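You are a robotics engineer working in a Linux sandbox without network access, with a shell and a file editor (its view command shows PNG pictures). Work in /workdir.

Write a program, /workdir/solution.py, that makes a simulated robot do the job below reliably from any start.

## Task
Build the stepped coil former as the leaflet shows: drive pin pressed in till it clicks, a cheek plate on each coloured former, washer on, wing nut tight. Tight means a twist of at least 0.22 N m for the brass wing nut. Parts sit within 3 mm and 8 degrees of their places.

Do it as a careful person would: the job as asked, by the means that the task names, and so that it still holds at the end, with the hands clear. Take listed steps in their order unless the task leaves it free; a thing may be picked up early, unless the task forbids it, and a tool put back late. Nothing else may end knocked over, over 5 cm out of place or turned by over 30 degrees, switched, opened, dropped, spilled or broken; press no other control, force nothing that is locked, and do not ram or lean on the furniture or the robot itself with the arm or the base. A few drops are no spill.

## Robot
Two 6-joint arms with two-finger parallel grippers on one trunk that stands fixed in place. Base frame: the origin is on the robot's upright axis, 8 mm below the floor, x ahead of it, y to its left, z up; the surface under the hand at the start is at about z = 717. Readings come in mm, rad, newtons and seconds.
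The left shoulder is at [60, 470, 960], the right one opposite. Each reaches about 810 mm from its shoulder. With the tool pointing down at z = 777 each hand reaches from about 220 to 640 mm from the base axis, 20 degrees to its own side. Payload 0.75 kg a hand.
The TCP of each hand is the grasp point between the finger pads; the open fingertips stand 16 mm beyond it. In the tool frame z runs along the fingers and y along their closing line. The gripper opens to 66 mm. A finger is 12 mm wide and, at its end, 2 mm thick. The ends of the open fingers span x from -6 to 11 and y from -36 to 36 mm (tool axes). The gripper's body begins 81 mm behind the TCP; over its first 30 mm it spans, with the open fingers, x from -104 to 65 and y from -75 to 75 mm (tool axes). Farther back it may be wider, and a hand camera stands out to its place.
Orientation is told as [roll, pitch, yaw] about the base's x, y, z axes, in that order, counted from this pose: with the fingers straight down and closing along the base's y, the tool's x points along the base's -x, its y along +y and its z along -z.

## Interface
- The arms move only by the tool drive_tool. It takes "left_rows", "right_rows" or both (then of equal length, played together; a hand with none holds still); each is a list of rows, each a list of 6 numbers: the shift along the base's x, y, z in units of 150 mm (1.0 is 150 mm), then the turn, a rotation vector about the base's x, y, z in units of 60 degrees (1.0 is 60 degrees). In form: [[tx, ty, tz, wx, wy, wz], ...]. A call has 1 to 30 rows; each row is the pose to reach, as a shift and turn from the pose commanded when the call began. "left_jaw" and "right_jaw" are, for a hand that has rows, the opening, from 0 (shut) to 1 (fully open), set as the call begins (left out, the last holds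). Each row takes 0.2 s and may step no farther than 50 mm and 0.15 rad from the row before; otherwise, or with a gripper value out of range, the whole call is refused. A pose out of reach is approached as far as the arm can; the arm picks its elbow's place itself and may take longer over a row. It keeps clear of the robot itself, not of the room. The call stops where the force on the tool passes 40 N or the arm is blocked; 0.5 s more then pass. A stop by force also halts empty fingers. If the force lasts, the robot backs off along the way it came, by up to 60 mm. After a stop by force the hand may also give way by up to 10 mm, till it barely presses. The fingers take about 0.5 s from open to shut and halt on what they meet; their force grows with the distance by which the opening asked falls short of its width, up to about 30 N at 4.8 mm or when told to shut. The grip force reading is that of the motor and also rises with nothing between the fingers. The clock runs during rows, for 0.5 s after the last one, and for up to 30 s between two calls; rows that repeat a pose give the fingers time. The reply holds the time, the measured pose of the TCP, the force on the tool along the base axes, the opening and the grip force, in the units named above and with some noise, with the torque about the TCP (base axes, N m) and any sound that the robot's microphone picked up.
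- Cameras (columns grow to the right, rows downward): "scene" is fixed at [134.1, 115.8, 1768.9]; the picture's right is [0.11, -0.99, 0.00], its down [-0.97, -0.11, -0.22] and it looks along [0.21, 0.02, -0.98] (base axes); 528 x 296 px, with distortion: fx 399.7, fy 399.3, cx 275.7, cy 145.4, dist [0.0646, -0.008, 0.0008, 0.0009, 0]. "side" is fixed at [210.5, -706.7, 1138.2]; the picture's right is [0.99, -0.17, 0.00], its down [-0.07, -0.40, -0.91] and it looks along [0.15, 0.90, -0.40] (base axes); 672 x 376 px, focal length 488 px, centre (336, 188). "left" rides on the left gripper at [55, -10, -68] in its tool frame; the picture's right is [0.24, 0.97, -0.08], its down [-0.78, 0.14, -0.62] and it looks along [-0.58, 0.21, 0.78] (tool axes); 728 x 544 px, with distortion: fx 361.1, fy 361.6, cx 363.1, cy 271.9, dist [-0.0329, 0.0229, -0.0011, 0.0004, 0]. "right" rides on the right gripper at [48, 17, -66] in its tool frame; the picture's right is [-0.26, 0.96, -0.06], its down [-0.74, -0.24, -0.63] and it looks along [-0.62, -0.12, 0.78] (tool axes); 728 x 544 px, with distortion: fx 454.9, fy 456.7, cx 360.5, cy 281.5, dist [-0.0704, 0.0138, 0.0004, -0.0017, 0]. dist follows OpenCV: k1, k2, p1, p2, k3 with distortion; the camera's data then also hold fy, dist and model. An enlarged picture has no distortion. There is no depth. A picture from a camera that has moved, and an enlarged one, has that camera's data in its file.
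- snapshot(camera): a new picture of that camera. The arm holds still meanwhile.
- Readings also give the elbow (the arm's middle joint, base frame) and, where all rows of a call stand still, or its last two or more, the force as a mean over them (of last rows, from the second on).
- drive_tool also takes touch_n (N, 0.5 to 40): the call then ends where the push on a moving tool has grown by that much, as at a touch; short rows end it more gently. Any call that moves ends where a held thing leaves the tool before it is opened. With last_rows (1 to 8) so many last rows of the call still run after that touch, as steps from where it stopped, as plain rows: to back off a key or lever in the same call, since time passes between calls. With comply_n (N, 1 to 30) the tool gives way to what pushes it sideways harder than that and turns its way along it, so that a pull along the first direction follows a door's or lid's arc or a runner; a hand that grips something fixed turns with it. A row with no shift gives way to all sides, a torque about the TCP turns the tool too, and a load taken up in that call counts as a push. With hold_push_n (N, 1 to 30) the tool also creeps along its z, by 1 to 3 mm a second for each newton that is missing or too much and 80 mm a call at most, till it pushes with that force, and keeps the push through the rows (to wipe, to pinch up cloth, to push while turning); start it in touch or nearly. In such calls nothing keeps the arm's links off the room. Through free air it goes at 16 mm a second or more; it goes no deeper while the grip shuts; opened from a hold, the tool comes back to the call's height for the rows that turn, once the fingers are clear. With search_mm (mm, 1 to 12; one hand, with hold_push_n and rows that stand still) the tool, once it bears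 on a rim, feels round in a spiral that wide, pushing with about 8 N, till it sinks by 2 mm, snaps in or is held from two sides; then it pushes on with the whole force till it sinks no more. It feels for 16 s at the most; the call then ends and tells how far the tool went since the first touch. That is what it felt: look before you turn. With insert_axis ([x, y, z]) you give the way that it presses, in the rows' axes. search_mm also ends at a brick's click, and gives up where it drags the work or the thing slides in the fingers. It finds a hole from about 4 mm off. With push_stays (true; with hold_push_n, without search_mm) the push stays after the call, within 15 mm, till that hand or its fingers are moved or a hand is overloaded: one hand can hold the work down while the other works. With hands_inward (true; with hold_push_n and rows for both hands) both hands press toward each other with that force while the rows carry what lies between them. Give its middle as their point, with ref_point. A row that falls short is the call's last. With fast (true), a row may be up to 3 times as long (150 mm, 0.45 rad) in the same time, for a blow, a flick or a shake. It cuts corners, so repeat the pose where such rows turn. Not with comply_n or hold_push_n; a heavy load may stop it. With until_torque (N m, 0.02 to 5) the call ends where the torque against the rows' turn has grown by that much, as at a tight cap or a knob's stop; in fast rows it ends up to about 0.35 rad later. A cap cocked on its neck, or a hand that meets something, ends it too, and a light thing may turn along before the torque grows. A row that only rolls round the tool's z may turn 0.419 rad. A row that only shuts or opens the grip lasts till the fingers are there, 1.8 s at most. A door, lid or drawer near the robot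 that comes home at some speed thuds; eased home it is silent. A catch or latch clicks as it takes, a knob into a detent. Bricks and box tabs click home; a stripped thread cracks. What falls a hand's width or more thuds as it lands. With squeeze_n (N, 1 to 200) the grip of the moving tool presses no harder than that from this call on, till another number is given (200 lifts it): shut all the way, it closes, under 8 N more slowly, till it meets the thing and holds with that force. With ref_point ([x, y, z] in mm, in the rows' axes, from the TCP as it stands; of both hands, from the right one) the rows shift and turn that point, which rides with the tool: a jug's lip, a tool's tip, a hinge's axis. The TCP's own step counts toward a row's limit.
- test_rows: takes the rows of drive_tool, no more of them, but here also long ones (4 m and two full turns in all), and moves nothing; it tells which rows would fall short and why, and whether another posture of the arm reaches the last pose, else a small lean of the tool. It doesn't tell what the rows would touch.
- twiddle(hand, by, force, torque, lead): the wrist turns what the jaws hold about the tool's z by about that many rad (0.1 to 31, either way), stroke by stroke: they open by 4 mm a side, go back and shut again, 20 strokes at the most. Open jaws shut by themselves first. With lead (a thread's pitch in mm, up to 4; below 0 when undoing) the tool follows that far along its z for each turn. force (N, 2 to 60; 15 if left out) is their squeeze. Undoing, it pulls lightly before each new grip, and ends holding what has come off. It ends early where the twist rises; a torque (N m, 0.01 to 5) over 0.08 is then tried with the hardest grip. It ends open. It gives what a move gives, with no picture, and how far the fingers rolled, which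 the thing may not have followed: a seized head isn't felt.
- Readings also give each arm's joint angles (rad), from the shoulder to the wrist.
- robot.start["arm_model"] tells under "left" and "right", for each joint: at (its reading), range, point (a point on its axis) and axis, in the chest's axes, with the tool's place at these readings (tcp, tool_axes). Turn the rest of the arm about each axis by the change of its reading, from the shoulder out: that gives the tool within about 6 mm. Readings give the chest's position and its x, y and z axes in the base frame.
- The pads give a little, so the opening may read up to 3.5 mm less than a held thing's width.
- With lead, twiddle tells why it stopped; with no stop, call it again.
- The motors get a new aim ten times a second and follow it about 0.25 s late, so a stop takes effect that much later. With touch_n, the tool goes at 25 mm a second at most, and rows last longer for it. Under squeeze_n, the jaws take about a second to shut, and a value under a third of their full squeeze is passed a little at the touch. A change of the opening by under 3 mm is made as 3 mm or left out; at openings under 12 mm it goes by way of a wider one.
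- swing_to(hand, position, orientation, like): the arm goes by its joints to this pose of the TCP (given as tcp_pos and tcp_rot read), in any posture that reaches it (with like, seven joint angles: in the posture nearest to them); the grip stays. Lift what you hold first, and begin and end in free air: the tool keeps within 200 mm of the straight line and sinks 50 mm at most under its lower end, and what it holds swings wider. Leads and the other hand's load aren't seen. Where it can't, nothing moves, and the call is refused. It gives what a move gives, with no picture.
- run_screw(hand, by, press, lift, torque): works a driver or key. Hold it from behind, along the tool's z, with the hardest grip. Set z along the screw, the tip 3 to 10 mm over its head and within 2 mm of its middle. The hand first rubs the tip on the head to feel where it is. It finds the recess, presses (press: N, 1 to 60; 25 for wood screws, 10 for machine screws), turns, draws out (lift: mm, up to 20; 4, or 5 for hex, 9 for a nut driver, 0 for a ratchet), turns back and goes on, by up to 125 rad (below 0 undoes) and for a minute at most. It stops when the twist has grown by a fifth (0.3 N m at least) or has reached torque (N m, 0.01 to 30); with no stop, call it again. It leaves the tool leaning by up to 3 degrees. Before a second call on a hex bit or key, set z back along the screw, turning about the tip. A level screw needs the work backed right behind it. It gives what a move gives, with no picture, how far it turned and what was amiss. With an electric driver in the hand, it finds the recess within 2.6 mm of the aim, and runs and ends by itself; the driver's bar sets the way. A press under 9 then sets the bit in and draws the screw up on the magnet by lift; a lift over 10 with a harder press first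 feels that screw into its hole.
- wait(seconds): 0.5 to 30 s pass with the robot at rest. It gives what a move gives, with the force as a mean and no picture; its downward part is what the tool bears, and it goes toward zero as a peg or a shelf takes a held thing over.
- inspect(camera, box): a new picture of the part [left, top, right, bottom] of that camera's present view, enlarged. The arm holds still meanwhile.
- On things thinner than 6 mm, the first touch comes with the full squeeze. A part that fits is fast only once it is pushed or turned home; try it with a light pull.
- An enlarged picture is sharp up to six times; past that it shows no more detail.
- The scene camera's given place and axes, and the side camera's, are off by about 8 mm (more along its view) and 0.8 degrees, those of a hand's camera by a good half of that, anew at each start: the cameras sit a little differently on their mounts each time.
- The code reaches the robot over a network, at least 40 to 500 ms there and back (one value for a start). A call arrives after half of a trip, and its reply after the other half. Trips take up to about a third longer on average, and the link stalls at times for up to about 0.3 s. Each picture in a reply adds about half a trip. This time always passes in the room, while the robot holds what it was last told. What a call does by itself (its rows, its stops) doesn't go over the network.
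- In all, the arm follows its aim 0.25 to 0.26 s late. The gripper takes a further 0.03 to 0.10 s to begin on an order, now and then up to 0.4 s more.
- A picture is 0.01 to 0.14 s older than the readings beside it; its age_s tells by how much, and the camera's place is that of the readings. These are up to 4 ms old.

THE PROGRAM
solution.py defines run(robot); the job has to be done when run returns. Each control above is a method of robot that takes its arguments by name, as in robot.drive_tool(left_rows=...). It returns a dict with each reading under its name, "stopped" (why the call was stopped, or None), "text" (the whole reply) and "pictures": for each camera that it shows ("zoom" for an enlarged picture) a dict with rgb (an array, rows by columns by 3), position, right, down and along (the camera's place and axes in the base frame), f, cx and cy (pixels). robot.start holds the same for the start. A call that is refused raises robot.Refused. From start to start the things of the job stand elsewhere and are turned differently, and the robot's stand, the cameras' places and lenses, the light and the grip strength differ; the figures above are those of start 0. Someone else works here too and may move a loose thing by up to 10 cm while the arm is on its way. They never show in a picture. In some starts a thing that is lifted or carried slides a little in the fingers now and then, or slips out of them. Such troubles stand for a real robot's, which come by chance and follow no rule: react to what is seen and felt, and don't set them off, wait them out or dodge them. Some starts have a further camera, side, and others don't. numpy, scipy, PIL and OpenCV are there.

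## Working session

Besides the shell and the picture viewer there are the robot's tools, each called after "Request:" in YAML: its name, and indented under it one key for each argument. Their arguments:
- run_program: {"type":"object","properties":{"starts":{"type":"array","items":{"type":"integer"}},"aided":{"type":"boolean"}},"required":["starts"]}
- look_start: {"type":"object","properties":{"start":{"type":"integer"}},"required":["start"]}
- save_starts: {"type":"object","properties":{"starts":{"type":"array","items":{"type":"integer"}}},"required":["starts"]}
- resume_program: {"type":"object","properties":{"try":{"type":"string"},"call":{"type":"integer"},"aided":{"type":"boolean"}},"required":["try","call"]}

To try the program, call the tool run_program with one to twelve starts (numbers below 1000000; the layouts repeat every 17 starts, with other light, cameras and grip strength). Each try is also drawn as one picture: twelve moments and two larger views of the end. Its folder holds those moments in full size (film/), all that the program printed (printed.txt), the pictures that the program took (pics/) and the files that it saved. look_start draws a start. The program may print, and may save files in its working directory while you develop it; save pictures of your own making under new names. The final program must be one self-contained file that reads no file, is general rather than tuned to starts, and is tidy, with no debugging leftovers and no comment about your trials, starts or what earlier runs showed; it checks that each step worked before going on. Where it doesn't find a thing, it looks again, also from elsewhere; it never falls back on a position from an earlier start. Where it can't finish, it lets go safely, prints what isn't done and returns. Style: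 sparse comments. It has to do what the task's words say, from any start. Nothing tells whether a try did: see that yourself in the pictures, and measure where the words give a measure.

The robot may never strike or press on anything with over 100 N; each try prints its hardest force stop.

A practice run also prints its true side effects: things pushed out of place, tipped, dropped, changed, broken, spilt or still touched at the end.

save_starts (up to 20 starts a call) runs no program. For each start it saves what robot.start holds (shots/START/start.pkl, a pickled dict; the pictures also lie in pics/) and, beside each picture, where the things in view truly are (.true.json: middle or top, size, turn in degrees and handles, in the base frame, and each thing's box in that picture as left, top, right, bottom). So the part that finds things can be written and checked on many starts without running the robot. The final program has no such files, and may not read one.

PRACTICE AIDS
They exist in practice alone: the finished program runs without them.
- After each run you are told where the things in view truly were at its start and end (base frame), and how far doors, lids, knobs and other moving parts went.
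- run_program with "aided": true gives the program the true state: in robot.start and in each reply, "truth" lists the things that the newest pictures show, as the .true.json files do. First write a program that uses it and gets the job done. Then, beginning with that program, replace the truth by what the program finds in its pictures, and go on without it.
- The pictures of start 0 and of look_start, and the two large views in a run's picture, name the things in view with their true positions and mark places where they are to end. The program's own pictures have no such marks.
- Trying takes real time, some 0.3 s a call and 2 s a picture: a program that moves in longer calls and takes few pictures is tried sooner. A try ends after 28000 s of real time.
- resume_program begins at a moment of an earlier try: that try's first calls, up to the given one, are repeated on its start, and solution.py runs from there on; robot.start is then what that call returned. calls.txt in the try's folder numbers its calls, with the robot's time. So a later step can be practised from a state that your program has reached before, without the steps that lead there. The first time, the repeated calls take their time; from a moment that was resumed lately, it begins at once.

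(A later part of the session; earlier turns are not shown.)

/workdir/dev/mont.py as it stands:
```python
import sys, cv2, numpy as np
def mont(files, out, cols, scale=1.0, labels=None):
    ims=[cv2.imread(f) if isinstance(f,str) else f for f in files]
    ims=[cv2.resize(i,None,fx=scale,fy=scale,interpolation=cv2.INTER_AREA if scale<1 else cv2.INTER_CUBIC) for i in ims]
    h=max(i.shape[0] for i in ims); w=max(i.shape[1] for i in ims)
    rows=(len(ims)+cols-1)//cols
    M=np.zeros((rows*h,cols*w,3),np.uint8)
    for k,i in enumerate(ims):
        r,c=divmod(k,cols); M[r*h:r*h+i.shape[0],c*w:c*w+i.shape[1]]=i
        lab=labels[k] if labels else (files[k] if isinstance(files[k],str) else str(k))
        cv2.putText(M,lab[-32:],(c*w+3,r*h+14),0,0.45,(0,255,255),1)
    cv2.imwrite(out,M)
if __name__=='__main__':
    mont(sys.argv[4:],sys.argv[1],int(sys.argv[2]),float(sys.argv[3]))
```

```bash
cd /workdir && cat src/p5.py
```

```text
# ---------------------------------------------------------------- handling

Plan = namedtuple('Plan', 'cost arm spin grip width opening')
# Nominal width between the fingers, depth of the fingertips under the top, depth of the contact.
GRIPS = {**{kind: (SIZES[kind][1], 9.5, 5) for kind in FORMERS}, 'cheek': (56, 9, 2), 'washer': (30, 7, 1.5),
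         'nut': (20, 11, 10), 'wings': (49.4, 6, -2.9), 'lying nut': (48.8, 8.5, 1), 'pin': (6, 14, 7),
         'lying pin': (6, 5, 0), 'mandrel': (10, 18, 9)}
TILTS = [0, 0.25, -0.25, 0.5, -0.5]
STEEP = 0.66
BY_END = (-0.5, -37)
COMFORT = 552


def hand_clearance(T, width, opening, obstacles):
    """Distance of obstacles from the hand at T while its fingers close from opening to width."""
    x, y, z = carry(inv(T), obstacles).T
    y, height = np.abs(y), TIP - z
    finger = [np.maximum(-1.6 - 0.347 * height - x, x - 8.44 - 0.202 * height),
              np.maximum(width / 2 - y, y - opening / 2 - 1.68 - 0.435 * height), -height]
    camera = [np.abs(x - 50) - 25, y - 40, 65 - height]
    rails = [np.abs(x) - 45, y - 75, 97 - height]
    bracket = [np.abs(x + 20) - 85, y - 35, 97 - height]
    gaps = np.array([finger, camera, rails, bracket])
    return np.min(norm(np.maximum(gaps, 0), axis=1) + np.minimum(gaps.max(1), 0))


def hover(T, height):
    """The hand's pose over T; where it leans so that its camera would look too far, it also draws back."""
    back = max(height - 26, 0) * np.clip(-2 * T[2, 0], 0, 1)
    return shift(z=height - 0.9 * back) @ T @ shift(z=-back)


def between_pads(held):
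    """A held rod's pose, laid into the plane halfway between the flat pads."""
    y, z = unit(held[:3, 1] * [0, 1, 0]), unit(held[:3, 2] * [1, 0, 1])
    T = shift(held[0, 3], 0, held[2, 3])
    T[:3, :3] = np.c_[np.cross(y, z), y, z]
    return T


class Handler(Bench):
    """Picks things up and carries them."""

    def obstacles(self, but):
        points = [[0, 0, 0]]
        for thing in self.things:
            if thing.known and thing is not but and all(thing is not arm.load for arm in self.arms):
                own = self.shape(thing.form).lines[:, :3]
                if thing.form in ('pin', 'mandrel'):
                    tall = own[own[:, 2] > (-60 if thing.kind == 'pin' else 20)]
                    own = np.vstack([own] + [tall + [x, y, 6] for x, y in product((-9, 9), repeat=2)])
                points.append(carry(thing.pose, own))
        return np.vstack(points)

    def floor(self, T):
        """The height of the board or table under a place."""
        return self.table + any(board.distance(T) < 0 for board in self.boards) * BOARD * self.scale

    def grip(self, kind, tilt=0.0, slide=0.0, room=np.inf):
        """The hand's pose in the frame of a thing that it holds across its y, or of the nut held by its wings."""
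        _, depth, contact = np.array(GRIPS[kind]) * self.scale
        beyond = (min(depth, room) - contact - 6 * abs(np.sin(tilt))) / np.cos(tilt)
        top = self.seat('mandrel')[2, 3] if kind == 'mandrel' else 0
        across = turn(z=PI / 2 * (kind == 'wings'))
        return shift(slide, 0, top - contact) @ across @ turn(y=tilt) @ DOWNWARD @ shift(-PAD_X, 0, beyond - TIP)

    def spins(self, kind):
        count = 16 if kind in ('pin', 'washer', 'mandrel') else 2
        return [turn(z=2 * PI * k / count) for k in range(count)]

    def near_post(self, T, width):
        """The price of how close the hand at T comes to the post."""
        axis = carry(self.mandrel.pose, np.outer(np.linspace(0, POST_TOP * self.scale - 3, 40), UP))
        return max(7.5 - hand_clearance(T, width, width + 3, axis), 0) ** 2 / 2

    def strain(self, arm, T, rise):
        return max(arm.strain(T), arm.strain(shift(z=max(rise, 0)) @ T))

    def best_spin(self, arm, kind, grip):
        """The turn of a held thing on the mandrel that suits the arm best, with its strain."""
        seat, choices = self.mandrel.pose @ self.seat(kind) @ shift(z=4 * (kind == 'pin')), []
        rise = 45 if kind == 'pin' else POST_TOP * self.scale + 35 - self.seat(kind)[2, 3]
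        for spin in self.spins('washer' if kind == 'nut' else kind):
            T = seat @ spin @ grip
            cost = self.strain(arm, T, rise) + self.near_post(T, GRIPS[kind][0] - 1)
            choices.append((cost + (kind == 'pin' and spin[0, 0] > 0), spin))
        return min(choices, key=lambda choice: choice[0])

    def plans(self, thing, onward, hold=None, ways=None):
        """Plans to take a thing at these tilts and slides; onward(arm, grip) prices what is to follow."""
        hold, obstacles, plans = hold or thing.form, self.obstacles(thing), []
        width = GRIPS[hold][0] * self.scale
        room = max(thing.pose[2, 3] - self.floor(thing.pose), SIZES[thing.form][3] * self.scale) + 1
        tilts = TILTS + ([0.63, -0.63, 0.78, -0.78] if hold in ('pin', 'mandrel') else [STEEP])
        ways = ways or product(tilts, (0, 10, -10) if hold in FORMERS else [0])
        for arm, (tilt, slide) in product([arm for arm in self.arms if not arm.load], ways):
            grip = self.grip(hold, tilt, slide, room)
            price = 4 * abs(tilt) + 2 * (tilt == STEEP) + abs(slide) / 12 + onward(arm, grip)
            for spin in self.spins(hold) if price < np.inf else ():
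                T = thing.grip_frame() @ spin @ grip
                cost = price + arm.strain(T)
                if cost < np.inf:
                    cost = max(cost, price + self.strain(arm, hover(T, 70), self.cruise(arm) - T[2, 3] - 65))
                for spare in (14, 10, 7) if cost < np.inf else ():
                    opening = min(width + spare, OPEN)
                    crowding = max(3.5 - hand_clearance(T, width, opening, obstacles), 0)
                    plans.append(Plan(cost + crowding / 2 + 5 / spare, arm, spin, grip, width, opening))
        return plans

    def choose(self, thing, plans, margin=10):
        """The best plan that keeps the arm that far from the robot's body."""
        refused = []
        for plan in sorted(plans, key=lambda plan: plan.cost):
            T = thing.grip_frame() @ plan.spin @ plan.grip
            if plan.cost < 14 and not any(arm is plan.arm and np.allclose(T, other) for arm, other in refused):
                self.make_way(plan.arm, T)
                if plan.arm.clear_of_robot(plan.arm.joints(T), margin):
                    note('plan', thing.form, plan.cost, plan.arm.side, 'tilt', -np.arcsin(plan.grip[0, 2]), plan.opening, len(refused), margin)  #DEV
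                    return plan
                refused.append((plan.arm, T))
        return None

    def refresh(self, thing, pics, least=0.55):
        """Updates the pose of a thing that the pictures should show about where it was."""
        model, slack = self.shape(thing.form), (3, 3, 1.5, *[0.002 if lean(thing.pose) < 0.03 else 0.03] * 2, 0.1)
        f = fit(pics, model, thing.pose, slack, 2.5)
        if f.quality < 0.8:
            f = max(f, fit(pics, model, thing.pose, slack, 7), key=lambda f: f.quality)
        note('refresh', thing.kind, f.quality, f.shown, gap6(f.pose, thing.pose) * [1, 1, 1, 57, 57, 57])  #DEV
        show(f'{thing.kind} {f.quality:.2f}', pics[-1], [(model, f.pose)])  #DEV
        if f.quality < least:
            raise Trouble(f'the {NAMES[thing.kind]} is not where it was')
        thing.pose = f.pose

    def grasp(self, thing, plan):
        def above(height):
            return hover(thing.grip_frame() @ plan.spin @ plan.grip, height)

        arm, kind, pics = plan.arm, thing.kind, []
        self.go(arm, above(70), opening=OPEN)
        for height in (70, 26):
            arm.settle(above(height), 4, 1)
            pics.append(self.look(arm))
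            self.refresh(thing, pics, 0.45 if kind == 'pin' else 0.55)
        arm.jaws(plan.opening)
        arm.settle(above(18 if kind in ('pin', 'nut') else 15), 1.0, 3)
        arm.move(above(0), 6)
        note('at grip', gap6(arm.pose(), above(0))[:3])  #DEV
        arm.settle(above(0), 1.2, 2)
        arm.jaws(0, squeeze_n=8 if kind == 'nut' else 200)
        note('width', arm.width, plan.width)  #DEV
        if abs(arm.width + 1 - plan.width) > 2:
            arm.press(shift(z=0.5) @ arm.pose(), 0)
            arm.jaws(0)
        if abs(arm.width + 1 - plan.width) > 3:
            raise Trouble(f'the fingers did not get the {NAMES[kind]}')

    def take(self, thing, plan):
        self.grasp(thing, plan)
        arm, thing.pose = plan.arm, thing.pose @ plan.spin
        arm.load, arm.held = thing, inv(arm.pose()) @ thing.pose
        arm.held[1, 3] = 0
        arm.move(shift(z=35) @ arm.pose(), 12)
        too_near = BODY_FRONT + 15 + SIZES[thing.form][0] / 2 - thing.pose[0, 3]
        if too_near > 0:
            arm.move(shift(too_near) @ arm.pose(), 12)

    def check_load(self, arm, more=(), sunk=0.0):
        """Measures how the load sits in the fingers, but for the pin's reach, which is left to touch."""
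        pic, kind = self.look(arm), arm.load.form
        hand, best = arm.pose(pic.q), None
        if kind == 'pin':
            model, slack = self.shape('held pin'), (1.5, 0.05, 2 if more else 0.05, 0.0005, 0.05, 0.001)
            slides = product((0, 4, -4), (0, 4, -4) if more else [0], np.radians(range(-28, 29, 2)))
        else:
            model, slack = self.shape(kind), (3, 1, 3, 0.02, 0.1, 0.05)
            slides = product((0, 4, -4, 9, -9), (0, 4, -4), np.radians([0, 8, -8, 17, -17, 28, -28]))
        for x, z, tilt in sorted(slides, key=lambda slide: norm(np.array(slide) / [4, 4, 0.17])):
            slid = shift(PAD_X + x, 0, TIP - 4 + z) @ turn(y=tilt) @ shift(-PAD_X, 0, 4 - TIP)
            f = fit([pic, *more], model, hand @ slid @ arm.held @ shift(z=sunk), slack, 2.5)
            if best is None or f.quality > best.quality + 0.04:
                best = f
            if best.quality > 0.9:
                break
        note('held', kind, best.quality, best.shown, log6(inv(hand @ arm.held) @ best.pose) * [1, 1, 1, 57, 57, 57], 'w', arm.width)  #DEV
        for p in (pic, *more): show(f'held {best.quality:.2f}', p, [(model, best.pose)])  #DEV
        if best.quality < 0.45:
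            raise Trouble(f'the {NAMES[arm.load.kind]} sits askew in the fingers')
        held = inv(hand) @ best.pose
        arm.held = between_pads(held @ shift(z=(inv(held) @ arm.held)[2, 3])) if kind == 'pin' else held
        return self.cover_load(pic)

    def let_go(self, arm, rise):
        arm.jaws(arm.width + (8 if arm.unload().kind == 'pin' else 14))
        arm.move(shift(z=rise) @ arm.pose(), 10)

    def clutter(self, but):
        """Points of the other things and of the boards' edges."""
        return np.vstack([self.obstacles(but)[::3]] + [board.rim() for board in self.boards])

    def over_table(self, T, margin):
        """Whether a place lies that far behind the line of the boards' near corners."""
        corners = [min(board.rim(), key=lambda p: p[0]) for board in self.boards]
        xs, ys, _ = np.transpose(sorted(corners, key=lambda p: p[1]))
        return T[0, 3] > np.interp(T[1, 3], ys, xs) + margin

    def free_place(self, arm, taker):
        """A level resting pose for the load, clear of all else and handy for the arm that takes it next."""
        length, width, r, height = np.array(SIZES[arm.load.form]) * self.scale
        clutter, here, places = self.clutter(arm.load), arm.pose(), []
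        for x, y in product(range(245, 480, 12), range(-300, 420, 12)):
            spot = shift(x, y, self.floor(shift(x, y)) + height)
            cost = sum(max(a.distance(spot) - COMFORT, 0) for a in (arm, taker)) / 20 + apart(spot, here) / 1000
            if cost > 6 or self.boards[1].distance(spot) < 0 or not self.over_table(spot, 40):
                continue
            for yaw in np.arange(12) * PI / 6:
                T = spot @ turn(z=yaw)
                room = outside(carry(inv(T), clutter), length, width + 14, r).min()
                if room > 3:
                    places.append((cost + max(14 - room, 0) / 4 + max(270 - x, 0) / 60 + max(340 - x, 0) / 400, T))
        obstacles = self.obstacles(arm.load)
        for _, T in sorted(places, key=lambda place: place[0]):
            hand = T @ inv(arm.held)
            if (self.strain(arm, hand, self.cruise(arm) - hand[2, 3]) < 2.5
                    and hand_clearance(hand, arm.width, arm.width + 14, obstacles) > 0
                    and self.handy(taker, arm.load, T)
                    and arm.clear_of_robot(arm.joints(hand))):
                note('place', _, at(T), heading(T))  #DEV
                return T
        raise Trouble(f'there is no room to set the {NAMES[arm.load.kind]} down')

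    def handy(self, arm, thing, T):
        """Whether the arm could easily take a thing that lies at T."""
        if thing.form == 'lying pin':
            hands = [T @ spin @ self.grip(thing.form, *BY_END) for spin in self.spins(thing.form)]
            return any(self.strain(arm, hand, 150) < 1.5 and carry(hand, -150 * UP)[0] > BODY_FRONT + 70
                       and hand_clearance(hand, 6, 20, self.obstacles(thing)) > 3 for hand in hands)
        grips = (spin @ self.grip(thing.form, tilt) for tilt in (0, -0.25, -0.5) for spin in self.spins(thing.form))
        return thing is arm.load or any(self.strain(arm, T @ grip, 150) < 1.5 for grip in grips)

    def put_down(self, arm, taker, sweep=0.0):
        """Sets the load down in a free place, coming in from sweep along the load's y."""
        place = self.free_place(arm, taker)
        self.go(arm, place @ shift(0, sweep, 25) @ inv(arm.held))
        if not sweep:
            with suppress(Trouble):
                self.check_load(arm)
        arm.settle(arm.pulled_in(place @ shift(0, sweep, 9) @ inv(arm.held)), 1, 2)
        arm.move(arm.pulled_in(place @ shift(z=-1.5) @ inv(arm.held)), 3, pressing=True)
        note('put', gap6(arm.pose() @ arm.held, place)[:3], arm.force, arm.width)  #DEV
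        if sweep: show('put', self.look(arm), [(self.shape('nut'), arm.pose() @ arm.held)])  #DEV
        self.let_go(arm, 30)

    def outlook(self, arm, aim, pic):
        """A pose beside aim from which the camera sees the mandrel past the load."""
        model, choices = self.shape('mandrel'), []
        mouth = self.scale * np.array([0, 0, POST_TOP] if self.stack else [PIN_X, 0, 0])
        key = Shape(model.lines[norm(model.lines[:, :3] - mouth, axis=1) < 6], model.solids)
        for distance, angle in product((0.1, 20, 35, 50, 65, 80), np.arange(12) * PI / 6):
            T = shift(distance * np.cos(angle), distance * np.sin(angle)) @ aim
            C = inv(T @ arm.mount) @ self.mandrel.pose
            seen = visible(pic, model, C)[1] + 0.5 * visible(pic, key, C)[1]
            cost = distance / 150 - seen + self.strain(arm, T, self.cruise(arm) - T[2, 3]) / 10
            way = np.linspace(at(T @ arm.held), at(aim @ arm.held), 30) - at(self.mandrel.pose)
            choices.append((cost + 9 * (not self.stack and norm(way[:, :2], axis=1).min() < 15), T))
        return min(choices, key=lambda choice: choice[0])[1]
```

```bash
cd /workdir && cat src/p6.py | head -290
```

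```text
# ---------------------------------------------------------------- the job

STEPS = ('pin', *(kind for former in FORMERS for kind in (former, 'cheek')), 'washer', 'nut')
TIGHT = 0.4


class Course:
    """The upright line along which a held thing goes home; heights count from where it enters."""

    def __init__(self, job, arm):
        kind, self.arm, self.mandrel = arm.load.kind, arm, job.mandrel
        cost, spin = job.best_spin(arm, kind, inv(arm.held))
        if cost > 8:
            raise Trouble(f'the {NAMES[kind]} cannot be set in place as it is held')
        entry = (SIZES[kind][3] + (kind != 'pin') * POST_TOP) * job.scale
        home = job.seat(kind)[2, 3] - entry
        self.entry = shift(z=-home) @ job.seat(kind) @ spin
        self.foot, self.aside = -SIZES[kind][3] * job.scale * UP, np.zeros(3)
        overhang = self.foot[2] - carry(inv(arm.held), finger_corners(arm.width, 1, 0))[:, 2].min()
        self.end = home + (kind != 'cheek') * max(overhang, 0)

    def hand(self, height, x=0.0, y=0.0, yaw=0.0):
        return self.mandrel.pose @ self.entry @ shift(*self.aside + [x, y, height]) @ turn(z=yaw) @ inv(self.arm.held)

    def where(self):
        return carry(inv(self.mandrel.pose @ self.entry) @ self.arm.pose() @ self.arm.held, self.foot) - self.foot

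    def height(self):
        return self.where()[2]

    def entered(self, least):
        depth = -self.height()
        return depth > least and norm(self.where()[:2]) < min(depth, 4)

    def offer(self, attempt, gap, push):
        """Lines the load up and sets it on; later attempts aim a little to each side in turn."""
        self.aside = (attempt > 2) * np.array([np.cos(2.5 * attempt), np.sin(2.5 * attempt), 0])
        self.arm.settle(self.hand(gap), 0.6, 5, carry(self.arm.held, self.foot))
        self.before = self.where()  #DEV
        self.arm.move(self.hand(-push), 2, pressing=True)
        note('   offered', self.where(), self.arm.force)  #DEV

    def press(self, force, then=()):
        self.arm.press(self.hand(self.height()), force, then)

    def stir(self, radius, sway=0.0):
        """Rubs the load round in small circles under a light push."""
        circles = [(radius * np.cos(0.9 * k), radius * np.sin(0.9 * k), sway * np.sin(k * PI / 10)) for k in range(20)]
        self.press(4, [self.hand(self.height(), *aside) for aside in circles + [()]])


class Job(Handler):
    @property
    def main(self):
        """The arm on the cheek plates' side, which has to reach the mandrel with ease."""
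        return min(self.arms, key=lambda arm: arm.distance(self.boards[1].pose))

    def build(self):
        for thing in self.things:
            if not thing.known and thing.kind in NAMES:
                with suppress(Missing):
                    self.find(thing)
        for kind in STEPS[len(self.stack):]:
            thing = min(self.every(kind), key=lambda t: (not t.known, apart(t.pose, self.mandrel.pose)))
            self.persist(thing)
            self.things.remove(thing)
            self.stack += (kind,)
            checkpoint(self, kind)  #DEV

    def persist(self, thing, tries=10):
        for attempt in range(tries):
            try:
                if attempt:
                    self.recover(thing, regrip=attempt % 2 == 0)
                for sought in (self.mandrel, thing):
                    if not sought.known:
                        self.find(sought)
                if attempt or not self.stack:
                    self.draw_near()
                return self.install(thing)
            except Trouble as trouble:
                note('TROUBLE', trouble)  #DEV
                if attempt == tries - 1 or isinstance(trouble, Missing):
                    raise

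    def holder(self):
        return next((arm for arm in self.arms if arm.load), None)

    def rise(self, arm):
        rise = self.cruise(arm) - arm.pose()[2, 3]
        if not arm.load and rise > 8:
            arm.jaws(arm.width + 14)
        while rise > 8 and arm.joints(shift(z=rise) @ arm.pose()) is None:
            rise -= 10
        if rise > 8:
            arm.move(shift(z=rise) @ arm.pose(), 8)

    def recover(self, thing, regrip):
        """Backs away and finds out anew where things are."""
        for arm in self.arms:
            self.rise(arm)
        arm, self.mandrel.known = self.holder(), False
        thing.known = bool(arm)
        self.find(self.mandrel)
        if arm and thing.form != 'pin' and (regrip or thing.form == 'lying pin'):
            self.put_down(arm, self.main)

    def install(self, thing):
        if not self.holder() and not self.started(thing):
            self.fetch(thing)
        if self.holder():
            self.set_in_place(self.holder())
        if thing.kind == 'pin':
            self.press_pin(self.nearest())
            self.straighten_pin(self.nearest())
        elif thing.kind == 'nut':
            self.turn_nut(self.nearest(), thing)

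    def nearest(self):
        return min(self.arms, key=lambda arm: arm.distance(self.mandrel.pose))

    def started(self, thing):
        """Whether a plate lies in its place, or the pin or nut has begun to go into its own."""
        T = inv(self.mandrel.pose @ self.seat(thing.kind)) @ thing.pose
        aside, above = {'pin': (9, 11), 'nut': (2.5, 12)}.get(thing.kind, (2.8, 2))
        return norm(T[:2, 3]) < aside and -3 < T[2, 3] < above and lean(T) < 0.15

    def better_place(self):
        """The shift that brings the mandrel to where the arms can work on it, if it stands too far."""
        mandrel, second = self.mandrel, self.other(self.main)
        need = max([60] + [np.inf if second.load else self.main.distance(pin.pose) - COMFORT for pin in self.every('pin')])

        def excess(T):
            return max(self.main.distance(T) - COMFORT, 0) + 0.8 * np.clip(second.distance(T) - COMFORT, 0, need)

        def room(T):
            return outside(carry(inv(T), clutter), *np.array(SIZES['mandrel'][:3]) * self.scale).min()

        if excess(mandrel.pose) < 15 or len(self.stack) > 5:
            return None
        clutter, moves = self.clutter(mandrel), [(excess(mandrel.pose) - 15, None)]
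        least = min(room(mandrel.pose) - 2, 6)
        for angle in np.arange(48) * PI / 24:
            for distance in range(10, 280, 10):
                move = shift(distance * np.cos(angle), distance * np.sin(angle))
                T = move @ mandrel.pose
                if room(T) < least or T[0, 3] < 290 or not self.over_table(T, 65):
                    break
                moves.append((excess(T) + distance / 12 + max(15 - room(T), 0) / 2, move))
        return min(moves, key=lambda item: item[0])[1]

    def draw_near(self):
        """Slides the mandrel by its post to a better place."""
        def cost(plan):
            across_pin = bool(self.stack) * abs(plan.spin[1, 0])
            return plan.cost + plan.arm.strain(move @ mandrel.pose @ plan.spin @ plan.grip) + 3 * across_pin

        mandrel = self.mandrel
        for _ in range(3):
            move = self.better_place()
            plans = [] if move is None else self.plans(mandrel, lambda _, grip: self.near_post(mandrel.pose @ grip, 20))
            plan = self.choose(mandrel, [plan._replace(cost=cost(plan)) for plan in plans])
            if plan is None:
                return
            note('DRAG', at(move))  #DEV
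            riders = {pin: inv(mandrel.pose) @ pin.pose for pin in self.every('pin') if self.started(pin)}
            self.drag(plan, at(move))
            for pin, T in riders.items():
                pin.pose = mandrel.pose @ T

    def drag(self, plan, way):
        """Pulls the mandrel along, leading it by as much as the soft arm trails."""
        arm, mandrel = plan.arm, self.mandrel
        self.grasp(mandrel, plan)
        start, lag = arm.pose(), np.zeros(3)
        for part in [*np.linspace(0, 1, int(norm(way) / 15) + 2)[1:], 1, 1]:
            aim = shift(*part * way + lag) @ start
            reply = arm.move(aim, 5, pressing=True)
            note('drag', gap6(arm.pose(), start)[:3], lag, arm.force, arm.width)  #DEV
            if reply['stopped'] or arm.width < 3 or apart(arm.pose(), shift(*way) @ start) < 4:
                break
            lag = (at(aim) - at(arm.pose())) * [1, 1, 0]
            lag = unit(lag) * min(norm(lag), 45)
        arm.press(arm.pose(), 0)
        mandrel.pose, mandrel.known = shift(*gap6(arm.pose(), start)[:2]) @ mandrel.pose, False
        self.rise(arm)
        self.find(mandrel)

    def stand_up(self, nut):
        """Takes a lying nut by its wing tips, tilts it, and drags its rim on the table till it stands."""
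        def tilts(plan):
            """The hand's tilt that would set the nut upright, and as much of it as the table allows."""
            x, _, z = (inv(nut.grip_frame() @ plan.spin @ plan.grip) @ nut.pose @ ON_SIDE)[:3, 2]
            return np.arctan2(x, -z), np.clip(np.arctan2(x, -z), -0.55, 0.72)

        plans = [plan._replace(cost=plan.cost - 3 * lean(plan.grip) + 5 * min(np.ptp(tilts(plan)), 1.5))
                 for plan in self.plans(nut, lambda *_: 0)]
        plan = self.choose(nut, plans) or self.choose(nut, plans, 0)
        if plan is None:
            raise Trouble('the wing nut cannot be reached')
        note('STAND', np.array(tilts(plan)))  #DEV
        arm, tilt = plan.arm, tilts(plan)[1]
        self.take(nut, plan)
        nut.form, arm.held = 'nut', inv(self.grip('wings', tilt))
        self.put_down(arm, arm, -36 * np.sign(tilt))
        self.find(nut)
        if nut.form != 'nut':
            raise Trouble('the wing nut lies on its side')

    def pick_up(self, pin):
        """Takes a lying pin by one end; where it lies badly, it is first laid in a better place."""
        def onward(arm, grip):
            return self.best_spin(arm, 'pin', inv(upright) @ grip)[0]

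        def take(plans):
            plan = self.choose(pin, plans) or self.choose(pin, plans, 0)
            if plan is None:
                raise Trouble('the drive pin cannot be reached')
            self.take(pin, plan)
            return plan.arm

        upright = shift(-47 * self.scale) @ turn(y=-PI / 2)
        taker = min(self.arms, key=lambda arm: onward(arm, self.grip(pin.form, *BY_END)) + arm.distance(pin.pose) / 100)
        if lean(pin.pose) > 0.1 or not self.handy(taker, pin, pin.pose):
            self.put_down(take(self.plans(pin, lambda *_: 0, ways=product(TILTS, (0, 15, -15)))), taker)
            self.find(pin)
        arm = take(self.plans(pin, onward, ways=[BY_END]))
        pin.form, arm.held = 'pin', between_pads(arm.held @ upright)

    def fetch(self, thing, margin=10):
        """Takes a thing; where that is easier, it is first moved to a handier place."""
        def onward(arm, grip):
            cost = self.best_spin(arm, thing.kind, grip)[0]
            return cost if cost < 6.5 else np.inf

        def detour(arm, _):
            return rest + (4 if arm is nearest else 1.5)

        if thing.form == 'lying pin':
            return self.pick_up(thing)
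        if thing.form == 'lying nut':
            self.stand_up(thing)
        nearest, plan = self.nearest(), self.choose(thing, self.plans(thing, onward), margin)
        if thing.kind != 'pin' and (plan is None or plan.cost > 2.2):
            rest = min(onward(nearest, self.grip(thing.kind, tilt)) + 4 * abs(tilt) for tilt in TILTS)
            plans = self.plans(thing, detour)
            if plan is None and thing.kind == 'nut':
                plans += self.plans(thing, detour, 'wings')
            passing = self.choose(thing, [p for p in plans if plan is None or p.cost < plan.cost], margin)
            if passing:
                self.take(thing, passing)
                self.put_down(passing.arm, nearest)
                plan = self.choose(thing, self.plans(thing, onward), margin)
        if plan:
            self.take(thing, plan)
        elif margin:
            self.fetch(thing, 0)
        else:
            raise Trouble(f'the {NAMES[thing.kind]} cannot be reached')

    def witness(self, arm):
        """The other hand's picture of the pin's hole, across this hand's view and placed by the mandrel in it."""
        def bearing(T):
            return unit(at(inv(mandrel @ self.seat('pin')) @ T) * [1, 1, 0])

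        other, mandrel = self.other(arm), self.mandrel.pose
        views = [self.viewpoint(other, at(mandrel), roll, 440, tilts=[-0.5]) for roll in np.linspace(-1.6, 1.6, 17)]
        views = [T for T in views if T is not None and bearing(T)[0] > -0.9
                 and min(apart(T, arm.pose() @ shift(z=z)) for z in (0, -100)) > 230]
        if not views:
            return []
        own = bearing(arm.pose() @ arm.mount)
        view = min(views, key=lambda T: (bearing(T) @ own) ** 2 + apart(T, other.pose()) / 2000)
        if norm(at(other.pose()) - at(view)) > 30:
            other.travel(view, self.cruise(other), opening=OPEN)
        pic = other.look(carry(mandrel, [10, 0, 35]))
        for hand in self.arms:
            hand.cover_fingers(pic)
        f = fit([pic], self.shape('mandrel'), mandrel, (5, 5, 5, 0.005, 0.005, 0.01), 5)
        note('witness', f.quality, f.shown, gap6(f.pose, mandrel) * [1, 1, 1, 57, 57, 57], bearing(view) @ bearing(arm.pose() @ arm.mount))  #DEV
        pic.cam = mandrel @ inv(f.pose) @ pic.cam
        return [pic] if f.quality > 0.55 else []

    def approach(self, arm, height):
        """Brings the load over the mandrel and looks at both."""
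        pic = self.check_load(arm)
        course = Course(self, arm)
        self.go(arm, self.outlook(arm, course.hand(height), pic))
```

```bash
cd /workdir && cat src/p6.py | tail -n +291
```

```text
        self.refresh(self.mandrel, [self.check_load(arm)])
        return course

    def start_pin(self, arm):
        """Gets the pin's tip into its hole; it is measured beside the hole, where it shows best."""
        course = self.approach(arm, 60)
        beside = -np.copysign(10, inv(course.entry)[1, 3])
        arm.move(course.hand(30, y=beside), 15)
        for attempt in range(9):
            arm.move(course.hand(18, y=beside), 8)
            self.check_load(arm, self.witness(arm))
            arm.move(course.hand(8), 5)
            course.offer(attempt, 3, 4)
            if not course.entered(5.5):
                course.stir(1.6)
            for force in (5, 7, 9):
                if force == 5 or course.height() < -1.5:
                    course.press(force)
                    note('   push', force, course.where())  #DEV
            if course.entered(5.5):
                course.press(0)
                self.check_load(arm, self.witness(arm), sunk=-course.height())
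            note('TRY pin', attempt, course.before, course.where(), arm.force)  #DEV
            if course.entered(5):
                return course
            arm.held = arm.held @ shift(z=-max(course.height() + 0.5, 0))
            arm.move(shift(z=8 - course.height()) @ arm.pose(), 5)
        raise Trouble('the drive pin does not go into its hole')

    def start_on_post(self, arm):
        kind, course = arm.load.kind, self.approach(arm, 15)
        push, least = (4.5, 1.2) if kind == 'nut' else (8, 4)
        for attempt in range(9):
            arm.move(course.hand(8), 5 if attempt else 15)
            self.check_load(arm)
            course.offer(attempt, 2.5, push)
            if kind == 'nut':
                self.check_load(arm)
            elif not course.entered(least):
                course.stir(1.6)
            note('TRY', kind, attempt, course.before, course.where(), arm.force)  #DEV
            if course.entered(least):
                return course
        raise Trouble(f'the {NAMES[kind]} does not go onto the post')

    def set_in_place(self, arm):
        thing = arm.load
        course = self.start_pin(arm) if thing.kind == 'pin' else self.start_on_post(arm)
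        course.aside = np.zeros(3)
        if thing.kind not in ('pin', 'nut'):
            self.lower(arm, course)
        for force in {'pin': (0,), 'nut': (2, 0)}.get(thing.kind, (4, 0)):
            course.press(force)
        note('home', thing.kind, course.where(), course.end)  #DEV
        self.let_go(arm, 28 - course.height())
        if thing.kind not in ('pin', 'nut'):
            thing.pose = facing_like(self.mandrel.pose @ self.seat(thing.kind), thing.pose)
            self.refresh(thing, [self.look(arm)], 0.42)
            if not self.started(thing):
                raise Trouble(f'the {NAMES[thing.kind]} does not lie in its place')

    def lower(self, arm, course):
        """Slides a plate down the post; where it catches, stirs it or lifts it and aims anew."""
        goal, catches = course.height(), 0
        while course.height() > course.end + 3:
            goal = max(min(goal, course.height()) - 14, course.end - 2)
            arm.move(course.hand(goal), 3, pressing=True)
            note('   down', goal, course.where(), arm.force)  #DEV
            if course.height() < max(goal + 4.5, course.end + 3):
                continue
            goal, catches = course.height(), catches + 1
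            if catches > 5:
                raise Trouble(f'the {NAMES[arm.load.kind]} is stuck on the post')
            if catches % 2:
                course.stir(1.2, 0.03 + 0.02 * catches)
            else:
                arm.move(course.hand(goal + 7), 3, pressing=True)
                self.check_load(arm)
                arm.settle(course.hand(goal + 3), 0.5, 3, carry(arm.held, course.foot))
            note('STIR', catches, course.where(), arm.force)  #DEV

    def over_pin(self, arm):
        """A function that gives the upright hand's pose with its fingertips at a point by the pin."""
        def hand(point, spin):
            return self.mandrel.pose @ shift(*point) @ spin @ DOWNWARD @ shift(-2.5, 0, -TIP)

        seat = at(self.seat('pin'))
        best = min(self.spins('cheek'), key=lambda spin: self.strain(arm, hand(seat, spin), 50) + spin[0, 0] / 4)
        return lambda point: hand(point, best)

    def pin_top(self, arm):
        """Where the top of the pin is in the mandrel's frame, as seen from two sides or more."""
        over, pics = self.mandrel.pose @ shift(PIN_X * self.scale, 0, 130), []
        views = sorted((over @ turn(z=yaw) @ shift(8) @ DOWNWARD for yaw in (0.9, 2.35, -2.35, -0.9)), key=arm.strain)
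        self.make_way(arm, over)
        for pair in (views[:2], [T for T in views[2:] if arm.strain(T) < np.inf]):
            for T in pair:
                arm.travel(T, T[2, 3], opening=OPEN)
                pics.append(self.look(arm))
            self.refresh(self.mandrel, pics)
            f = self.pin_in_hole(pics)
            note('pin top', f.quality, f.shown, at(inv(self.mandrel.pose) @ f.pose) - at(self.seat('pin')))  #DEV
            if f.quality > 0.78:
                break
        for pic in pics: show('pin top', pic, [(self.shape('pin'), f.pose)])  #DEV
        if f.quality < 0.6:
            raise Trouble('the drive pin does not stand in its hole')
        return at(inv(self.mandrel.pose) @ f.pose)

    def press_pin(self, arm):
        """Presses on the pin with the shut fingertips, harder and harder until it clicks."""
        if self.clicked():
            return
        top, seat = self.pin_top(arm), at(self.seat('pin'))
        hand = self.over_pin(arm)
        arm.move(hand(top + 25 * UP), opening=0, squeeze_n=200)
        arm.settle(hand(top + 2 * UP))
        arm.press(hand(top), 3)
        for force in (4, 6, 10, 14, 18, 22, 26, 30, 34):
            proud = (arm.pose() - hand(seat))[2, 3]
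            note('press', force, gap6(arm.pose(), hand(seat))[:3], arm.force)  #DEV
            if self.clicked() or proud < -4 or arm.press(hand(seat + proud * UP), force)['stopped']:
                break
        arm.press(arm.pose(), 0)
        arm.move(hand(seat + 30 * UP), 8)
        if not self.clicked():
            raise Trouble('the drive pin has not clicked')

    def straighten_pin(self, arm):
        seat, hand = at(self.seat('pin')), self.over_pin(arm)
        for attempt in range(6):
            top = self.pin_top(arm)
            if norm(top[:2] - seat[:2]) < 0.7 + 0.1 * attempt:
                return
            arm.move(hand(top + 25 * UP), opening=18)
            arm.settle(hand(top + 4 * UP), 1, 3)
            arm.move(hand(top - 8 * UP), 3)
            arm.jaws(0, squeeze_n=200)
            arm.settle(hand(seat - 8 * UP), 0.5, 5)
            note('straight', gap6(arm.pose(), hand(seat))[:3], arm.width)  #DEV
            arm.jaws(18)
            arm.move(shift(z=35) @ arm.pose(), 6)

    def see_nut(self, arm, nut):
        """Updates the pose of the nut on the post; returns its height over the washer."""
        pic, seat = self.look(arm), self.seat('nut')
        rest = copy(pic)
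        rest.clear = pic.clear.copy()
        rest.cover(carry(inv(pic.cam) @ nut.pose, np.vstack([ring(16, z)[:, :3] for z in (5, -14)])))
        self.refresh(self.mandrel, [rest])
        guess = self.mandrel.pose @ shift(z=(inv(self.mandrel.pose) @ nut.pose)[2, 3])
        f = max((fit([pic], self.shape('nut'), guess @ turn(z=k * PI / 16), (0.3, 0.3, 1.5, 0.02, 0.02, 0.2), 2)
                 for k in range(16)), key=lambda f: f.quality)
        note('NUT', f.quality, at(inv(self.mandrel.pose @ seat) @ f.pose), lean(f.pose) * 57, heading(inv(self.mandrel.pose) @ f.pose))  #DEV
        show('nut', pic, [(self.shape('nut'), f.pose)])  #DEV
        nut.pose = f.pose
        if f.quality < 0.5 or not self.started(nut):
            raise Trouble('the wing nut does not sit on the post')
        return (inv(self.mandrel.pose @ seat) @ f.pose)[2, 3]

    def turn_nut(self, arm, nut):
        """Pushes the wings round with the half open fingers, stroke by stroke."""
        def hand(yaw, offset=0.0, rise=0.0):
            place = shift(*at(self.mandrel.pose)[:2], nut.pose[2, 3] - 5 + rise)
            return place @ turn(z=yaw) @ DOWNWARD @ shift(-offset, 0, -TIP)

        def yaw_at(wrist):
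            return heading(arm.pose() @ DOWNWARD) + arm.wrist() - wrist

        def risen():
            """The twists felt so far, less the wrist's own friction."""
            return np.array(twists) - np.percentile(twists, 35)

        def tight():
            return len(twists) > 3 and (risen()[-1] > TIGHT or min(risen()[-3:]) > 0.7 * TIGHT)

        twists = []
        self.go(arm, min((hand(k * PI / 4, rise=22) for k in range(8)), key=arm.strain), opening=OPEN, squeeze_n=200)
        for _ in range(30):
            loose = self.see_nut(arm, nut) > 1.9
            start = (yaw_at(-2.7) - heading(nut.pose)) % PI - 2.7
            arm.settle(hand(yaw_at(arm.wrist()), rise=2), 2.5, 3)
            arm.roll(start)
            arm.settle(hand(yaw_at(start), 0 if loose else PAD_X), 0.8, 4)
            arm.jaws(28 * self.scale)
            if loose:
                arm.roll(min(start + 4.3, 2.75), until_torque=0.3)
                note('stroke', start, arm.wrist(), arm.twist, gap6(arm.pose(), hand(0))[:3], arm.width)  #DEV
            while not loose and arm.wrist() < 2.5 and not tight():
                step = 0.12 if twists and max(risen()) > 0.11 else 0.25
                if arm.move(hand(yaw_at(arm.wrist() + step), PAD_X), pressing=True)['stopped']:
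                    raise Trouble('the fingers caught on the wing nut')
                twists.append(arm.twist)
                note('   twist', arm.wrist(), arm.twist, gap6(arm.pose(), hand(yaw_at(arm.wrist()), PAD_X))[:3], arm.width, arm.force)  #DEV
            arm.roll(arm.wrist() - 0.15)
            arm.jaws(OPEN)
            if tight():
                note('TIGHT', risen()[-5:])  #DEV
                if self.see_nut(arm, nut) > 1.2:
                    raise Trouble('the wing nut binds above the washer')
                return
        raise Trouble('the wing nut does not get tight')

    def withdraw(self):
        """Sets down whatever is still held and takes both hands away."""
        for arm in sorted(self.arms, key=lambda arm: arm.pose()[2, 3]):
            with suppress(Trouble):
                self.rise(arm)
                if arm.load:
                    self.put_down(arm, arm)
            with suppress(Trouble):
                self.park(arm)


def run(robot):
    job = Job(robot)
    try:
        job.survey()
        job.build()
    except Trouble as trouble:
        print(f'Stopped: {trouble}. Not done:', ', '.join(NAMES[kind] for kind in STEPS[len(job.stack):]))
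    finally:
        job.withdraw()
```

```bash
cd /workdir/dev && cat sh.py && timeout 200 python3 sh.py 047_start33 100-150 "" 
```

```text
import sys,pickle,cv2,re
from mont import mont
L=[e for e in pickle.load(open(f'/workdir/runs/{sys.argv[1]}/log.pkl','rb')) if e['tag']=='show']
a,b=map(int,sys.argv[2].split('-')); pat=sys.argv[3] if len(sys.argv)>3 else ''
L=[e for e in L if a<=e['call']<=b and re.search(pat,e['name'])]; print(len(L)); L=L[:20]
cols=1 if len(L)<2 else 2 if len(L)<5 else 3 if len(L)<10 else 4 if len(L)<13 else 5
mont([cv2.imdecode(e['jpg'],1) for e in L],'/workdir/v/m1.png',cols,min(1,1400/728/cols),[f"{e['call']} {e['name']}" for e in L])
10
```

```bash
cd /workdir && cat src/p3.py
```

```text
# ---------------------------------------------------------------- arms

class Trouble(Exception):
    """A step did not work."""


class Missing(Trouble):
    """A thing was not found anywhere."""


JOINTS = [0, 1, 3, 4, 5, 6]
ERROR_SPREAD = np.array([0.04, 0.02, 0.02, 0.04, 0.04, 0.04, 3, 3, 3, 0.01, 0.01, 0.01, 0.5, 0.5, 0.5, 0.01, 0.01, 0.01])
PLAY = np.array([5.3, 13, 6.7, 1.6, 1.7, 4.5]) / 1000
STIFFNESS = np.array([220, 220, 270, 120, 120, 60]) * 1000
SAG = np.array([0, 55, 13, 36, -21, 0]) / 1e6
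ROW_UNITS = np.repeat([150, PI / 3], 3)


class Arm:
    """One arm. Poses are those of the true fingers; q holds the joint angles as read."""

    def __init__(self, robot, side):
        self.robot, self.side = robot, side
        model, chest = robot.start['arm_model'][side], np.array(robot.start['chest position'])
        self.zero, self.limits = np.array(model['at'])[JOINTS], np.array(model['range'])[JOINTS]
        self.points, self.axes = np.array(model['point'])[JOINTS] + chest, unit(np.array(model['axis'])[JOINTS])
        self.flange = shift(*(model['tcp'] + chest))
        self.flange[:3, :3] = Rotation.from_matrix(np.transpose(model['tool_axes'])).as_matrix()
        self.shoulder = self.points[1]
        self.out = np.sign(self.shoulder[1])
        self.error = np.zeros(18)
        self.lead, self.moves_here, self.heard = np.zeros(6), 0, ''
        self.read(robot.start)
        self.lens = Picture(robot.start['pictures'][side])
        self.given_mount = self.mount = inv(self.forward(self.q)[0]) @ self.lens.cam
        self.load = self.held = None

    def read(self, reply):
        T = shift(*reply[self.side + '_tcp_pos'])
        T[:3, :3] = Rotation.from_euler('xyz', reply[self.side + '_tcp_rot']).as_matrix()
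        self.q = self.solve(T @ DOWNWARD, np.array(reply[self.side + '_joint angles'])[JOINTS])[0]
        self.width, self.twist = reply[self.side + '_width'], reply[self.side + '_ft_torque'][2]
        self.force = np.array(reply[self.side + '_force'])  #DEV
        self.heard += str(reply.get('heard') or '')
        return reply

    def distance(self, T):
        return norm(T[:2, 3] - self.shoulder[:2])

    def forward(self, q):
        """Tool pose and Jacobian of the arm as it is drawn."""
        T, axes, points = np.eye(4), [], []
        for axis, point, angle in zip(self.axes, self.points, q - self.zero):
            axes.append(T[:3, :3] @ axis)
            points.append(carry(T, point))
            joint = turn(*(axis * angle))
            joint[:3, 3] = point - joint[:3, :3] @ point
            T = T @ joint
        T = T @ self.flange
        return T, np.hstack([np.cross(axes, at(T) - points), axes]).T

    def solve(self, goal, q):
        for _ in range(30):
            T, J = self.forward(q)
            step = np.linalg.lstsq(J, gap6(goal, T), rcond=1e-7)[0]
            size = np.abs(step).max()
            q = q + step * min(1, 0.5 / (size + 1e-12))
            if size < 1e-5:
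                return q, True
        return q, False

    def base(self):
        return shift(*self.shoulder) @ exp6(self.error[6:12]) @ shift(*-self.shoulder)

    def pose(self, q=None):
        q = self.q if q is None else q
        return self.base() @ self.forward(q + self.error[:6])[0] @ exp6(self.error[12:])

    def joints(self, goal, near=None):
        """Joint readings that put the fingers at goal, or None where they cannot get there."""
        goal = inv(self.base()) @ goal @ inv(exp6(self.error[12:]))
        wrist = carry(goal @ inv(self.flange), self.points[4]) - self.shoulder
        if not 200 < norm(wrist) < 598:
            return None
        if near is None:
            near = np.array([0, 0.5, 1.3, 0, 1.2, 0])
            reach = at(self.forward(near)[0]) - self.shoulder
            near[0] = wrap(np.arctan2(wrist[1], wrist[0]) - np.arctan2(reach[1], reach[0])) * self.axes[0, 2]
            T, J = self.forward(near)
            near[5] = wrap(heading(goal) - heading(T)) * np.sign(J[5, 5])
        q, found = self.solve(goal, near + self.error[:6])
        q = q - self.error[:6]
        q[5] = wrap(q[5])
        free = np.all((q > self.limits[:, 0] + 0.05) & (q < self.limits[:, 1] - 0.05))
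        return q if found and free and q[4] > 0.15 else None

    def strain(self, goal):
        """How awkward a pose is for the arm; infinite out of reach."""
        q = self.joints(goal)
        if q is None or abs(q[5]) > 2.8:
            return np.inf
        stretch = norm(carry(goal @ inv(self.flange), self.points[4]) - self.shoulder)
        return 0.02 * q[5] ** 2 + max(stretch - 560, 0) ** 2 / 400 + 3 * max(0.6 - q[4], 0) + 0.5 * abs(q[3])

    def sensitivity(self, q, point):
        """How a thing seen at point shifts and turns with each of the arm's errors."""
        T, J = self.pose(q), self.forward(q + self.error[:6])[1]
        J = np.hstack([J, np.eye(6), np.kron(np.eye(2), T[:3, :3])])
        pivots = np.repeat([at(T), self.shoulder, at(T)], 6, 0)
        J[:3] += np.cross(J[3:].T, point - pivots).T
        return J

    def way(self, goal, step):
        """Joint readings along the straight line to goal, easing in and out."""
        end = self.joints(goal)
        if end is None:
            raise Trouble(f'the {self.side} hand cannot reach {at(goal).round()}')
        start, change = at(self.pose()), end - self.q
        swing = max(norm(self.forward(self.q + k * change)[1][3:] @ change) for k in (0, 0.5, 1))
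        n = int(1.6 * max(norm(at(goal) - start) / step, swing / 0.11)) + 1
        path = []
        for part in (1 - np.cos(np.arange(1, n) * PI / n)) / 2:
            q = self.q + part * change
            T = self.pose(q)
            T[:3, 3] = start + part * (at(goal) - start)
            straight = self.joints(T, q)
            path.append(q if straight is None else straight)
        return path + [end]

    def command(self, q):
        """The pose to ask for, so that the arm sags to these joint readings."""
        return self.forward(q + SAG * self.forward(q)[1][2])[0]

    def drive(self, path, pressing=False, **options):
        """Follows joint readings; each joint's command leads it by the play of its friction."""
        while path:
            part, path = path[:26], path[26:]
            before, start, rows = self.command(self.q + self.lead), self.q, []
            for k, q in enumerate(part):
                lead = PLAY * np.clip((q - (part[k - 2] if k > 1 else start)) / 4e-4, -1, 1)
                rows.append(gap6(self.command(q + lead), before))
            n = int(max(norm(rows[0][:3]) / 45, norm(rows[0][3:]) / 0.14)) + 1
            rows = [rows[0] * k / n for k in range(1, n)] + rows + rows[-1:]
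            reply = self.send((rows / ROW_UNITS).tolist(), **options)
            self.lead = q + lead - self.q
            log('drive', side=self.side, q0=start, aim=q, lead=lead, q=self.q, n=len(rows), reply=reply)  #DEV
            if reply['stopped']:
                self.lead = np.zeros(6)
            if self.load and (self.width < 1.5 or 'left the tool' in (reply['stopped'] or '')):
                raise Trouble(f'the {NAMES[self.unload().kind]} slipped out of the fingers')
            if reply['stopped']:
                break
            if not pressing:
                self.moves_here = 1 if norm(q - start) > 0.15 else min(self.moves_here + 1, 3)
                self.lead += (lead - self.lead) / self.moves_here
        return reply

    def send(self, rows, opening=None, **options):
        options[self.side + '_rows'] = rows
        if opening is not None:
            options[self.side + '_jaw'] = float(np.clip(opening / OPEN, 0, 1))
        return self.read(self.robot.drive_tool(**options))

    def unload(self):
        thing, self.load = self.load, None
        thing.pose = self.pose() @ self.held
        return thing

    def jaws(self, opening, **options):
        return self.send([[0.0] * 6] * 3, opening, **options)

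    def move(self, goal, step=33, **options):
        reply = self.drive(self.way(goal, step), **options)
        if reply['stopped'] and not options.get('pressing'):
            raise Trouble(f"the {self.side} arm was stopped: {reply['stopped']}")
        return reply

    def settle(self, goal, tolerance=0.6, tries=6, point=(0, 0, TIP)):
        """Moves until a point of the hand rests where goal puts it; its height matters less."""
        for _ in range(tries):
            miss = carry(goal, point) - carry(self.pose(), point)
            note('   settle', miss)  #DEV
            if norm(miss * [1, 1, 0.4]) < tolerance:
                break
            self.move(goal, 12)

    def wrist(self, q=None):
        """How far the upright hand is rolled, clockwise from above."""
        return -np.sign(self.forward(self.q)[1][5, 5]) * (self.q if q is None else q)[5]

    def roll(self, goal, **options):
        change = np.r_[np.zeros(5), np.sign(self.forward(self.q)[1][5, 5]) * (self.wrist() - goal)]
        parts = np.linspace(0, 1, int(abs(change[5]) / 0.25) + 2)
        return self.drive([self.q + part * change for part in parts], fast=True, **options)

    def windup(self, force):
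        """How far each joint gives while the hand pushes straight down."""
        return -self.forward(self.q)[1][2] * force / STIFFNESS

    def press(self, goal, force, then=(), **options):
        """Pushes straight down at goal, and keeps the push through any further poses."""
        path, windup = self.way(goal, 3), self.windup(force)
        wound = np.clip(self.lead - np.clip(self.lead, -PLAY, PLAY), *np.sort([0 * windup, 0.7 * windup], 0))
        more = [self.joints(T, path[-1]) for T in then]
        parts = np.linspace(0, 1, len(path) + 3)[1:]
        path = [q + wound + part * (windup - wound) for q, part in zip(path + 2 * path[-1:], parts)]
        return self.drive(path + [q + windup for q in more if q is not None], pressing=True, **options)

    def pulled_in(self, T):
        """The first pose from T toward the shoulder that the hand can reach."""
        inward = unit((self.shoulder - at(T)) * [1, 1, 0])
        poses = (shift(*distance * inward) @ T for distance in range(0, 200, 8))
        return next((pose for pose in poses if self.joints(pose) is not None), T)

    def travel(self, goal, height, **options):
        """Goes up to a height, across and down again."""
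        here = self.pose()
        if here[2, 3] < height - 8:
            self.move(self.pulled_in(shift(z=height - here[2, 3]) @ here))
        self.move(self.pulled_in(shift(z=max(height - goal[2, 3], 0)) @ goal), **options)
        if goal[2, 3] < height - 1:
            self.move(goal)

    def clear_of_robot(self, q, margin=10):
        """Whether the robot itself is out of the way of these joint readings."""
        before, goal = self.forward(self.q + self.lead)[0], self.forward(q)[0]
        stops = [self.forward(self.q + part * (q - self.q))[0] for part in (0.25, 0.5, 0.75, 1)]
        stops = [shift(z=max(before[2, 3] - T[2, 3], 0) * (1 - k / 4)) @ T for k, T in enumerate(stops)]
        rows = np.array([gap6(T, before) for T in stops + [goal, shift(-margin, 0, -0.8 * margin) @ goal]])
        for last, row in zip(rows[:, 3:], rows[1:, 3:]):
            if norm(row - last) > PI:
                row -= 2 * PI * unit(row)
        text = self.robot.test_rows(**{self.side + '_rows': (rows / ROW_UNITS).tolist()})['text']
        if 'fall short' in text: note('REFUSED', at(goal), text[text.index('fall short'):][:150])  #DEV
        return 'fall short' not in text

    def look(self, point=None):
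        """A picture of the whole view, or an enlarged one of what is round a point."""
        size = np.array(self.lens.clear.shape[::-1])
        box = np.r_[0, 0, size]
        if point is not None:
            middle = self.lens.pixels(carry(inv(self.pose() @ self.mount), point))
            box = box / 3 + np.tile(np.clip(middle - size / 6, 0, size * 2 / 3), 2)
        pic = Picture(self.robot.inspect(camera=self.side, box=box.astype(int).tolist())['pictures']['zoom'])
        pic.arm, pic.q = self, self.solve(pic.cam @ inv(self.given_mount), self.q)[0]
        pic.cam = self.pose(pic.q) @ self.mount
        return pic

    def cover_fingers(self, pic):
        for side in (1, -1):
            corners = np.vstack([finger_corners(self.width, side, h) for h in range(0, 100, 10)])
            pic.cover(carry(inv(self.mount) if pic.arm is self else inv(pic.cam) @ self.pose(), corners))

    def find_mount(self, pics):
        """Places the camera against the open fingers, which stand still in the mean picture."""
        mean = copy(pics[0])
        mean.light = np.mean([pic.light for pic in pics], 0)
        mean.cam = self.given_mount
        slack = (10, 10, 10, 0.01, 0.01, 0.01)
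        fits = [fit([mean], fingers(self.width), shift(x, y), slack, 7) for x, y in product((-7, 0, 7), repeat=2)]
        best = max(fits, key=lambda f: f.quality)
        if best.quality < 0.6:
            raise Trouble(f'the {self.side} camera does not show its fingers')
        self.mount = inv(best.pose) @ self.given_mount
        return best


Sighting = namedtuple('Sighting', 'pic mark seen info')


def calibrate(arms, sightings, scale):
    """Finds the arms' errors and the things' scale at which all sightings of each thing agree."""
    def placed(o):
        T = o.seen.copy()
        T[:3, 3] *= scale
        return o.pic.arm.pose(o.pic.q) @ o.pic.arm.mount @ T

    marks = {o.mark: level(placed(o)) for o in sightings}
    first = 18 * len(arms) + 1
    column = {mark: first + 6 * k for k, mark in enumerate(marks)}
    floor = np.diag([0.15] * 3 + [0.0005] * 3) ** 2
    for tolerance in (400, 100, 30, 10, 5, 3, 3, 3):
        stiffness = np.r_[np.tile(ERROR_SPREAD, len(arms)) ** -2, 0.04 ** -2, np.full(6 * len(marks), 1e-6)]
        strain = np.r_[np.concatenate([arm.error for arm in arms]), scale - 0.97, np.zeros(6 * len(marks))]
        for mark, T in marks.items():
            tilt = log6(inv(level(T)) @ T)[3:5]
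            k = column[mark] + 3
            strain[k:k + 2], stiffness[k:k + 2] = tilt, 1e6 / (1 + (norm(tilt) * 1e3 / tolerance) ** 2) ** 2
        H, pull, misses = np.diag(stiffness), -stiffness * strain, []
        for o in sightings:
            arm, T = o.pic.arm, placed(o)
            mark, own = marks[o.mark], np.kron(np.eye(2), T[:3, :3].T)
            J = np.zeros((6, len(pull)))
            k = 18 * arms.index(arm)
            J[:, k:k + 18] = arm.sensitivity(o.pic.q, at(T))
            J[:3, first - 1] = T[:3, :3] @ o.seen[:3, :3].T @ at(o.seen)
            J[:, column[o.mark]:column[o.mark] + 6] = -np.kron(np.eye(2), mark[:3, :3])
            J, miss = own @ J, own @ gap6(T, facing_like(mark, T))
            weight = inv(inv(o.info) + floor)
            misses.append(miss)
            weight = weight / (1 + miss @ weight @ miss / tolerance ** 2)
            H += J.T @ weight @ J
            pull -= J.T @ weight @ miss
        step = np.linalg.solve(H, pull)
        for k, arm in enumerate(arms):
            arm.error = arm.error + step[18 * k:18 * k + 18]
        scale += step[first - 1]
        marks = {mark: T @ exp6(step[column[mark]:column[mark] + 6]) for mark, T in marks.items()}
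    return round(scale, 4), marks, np.array(misses)
```

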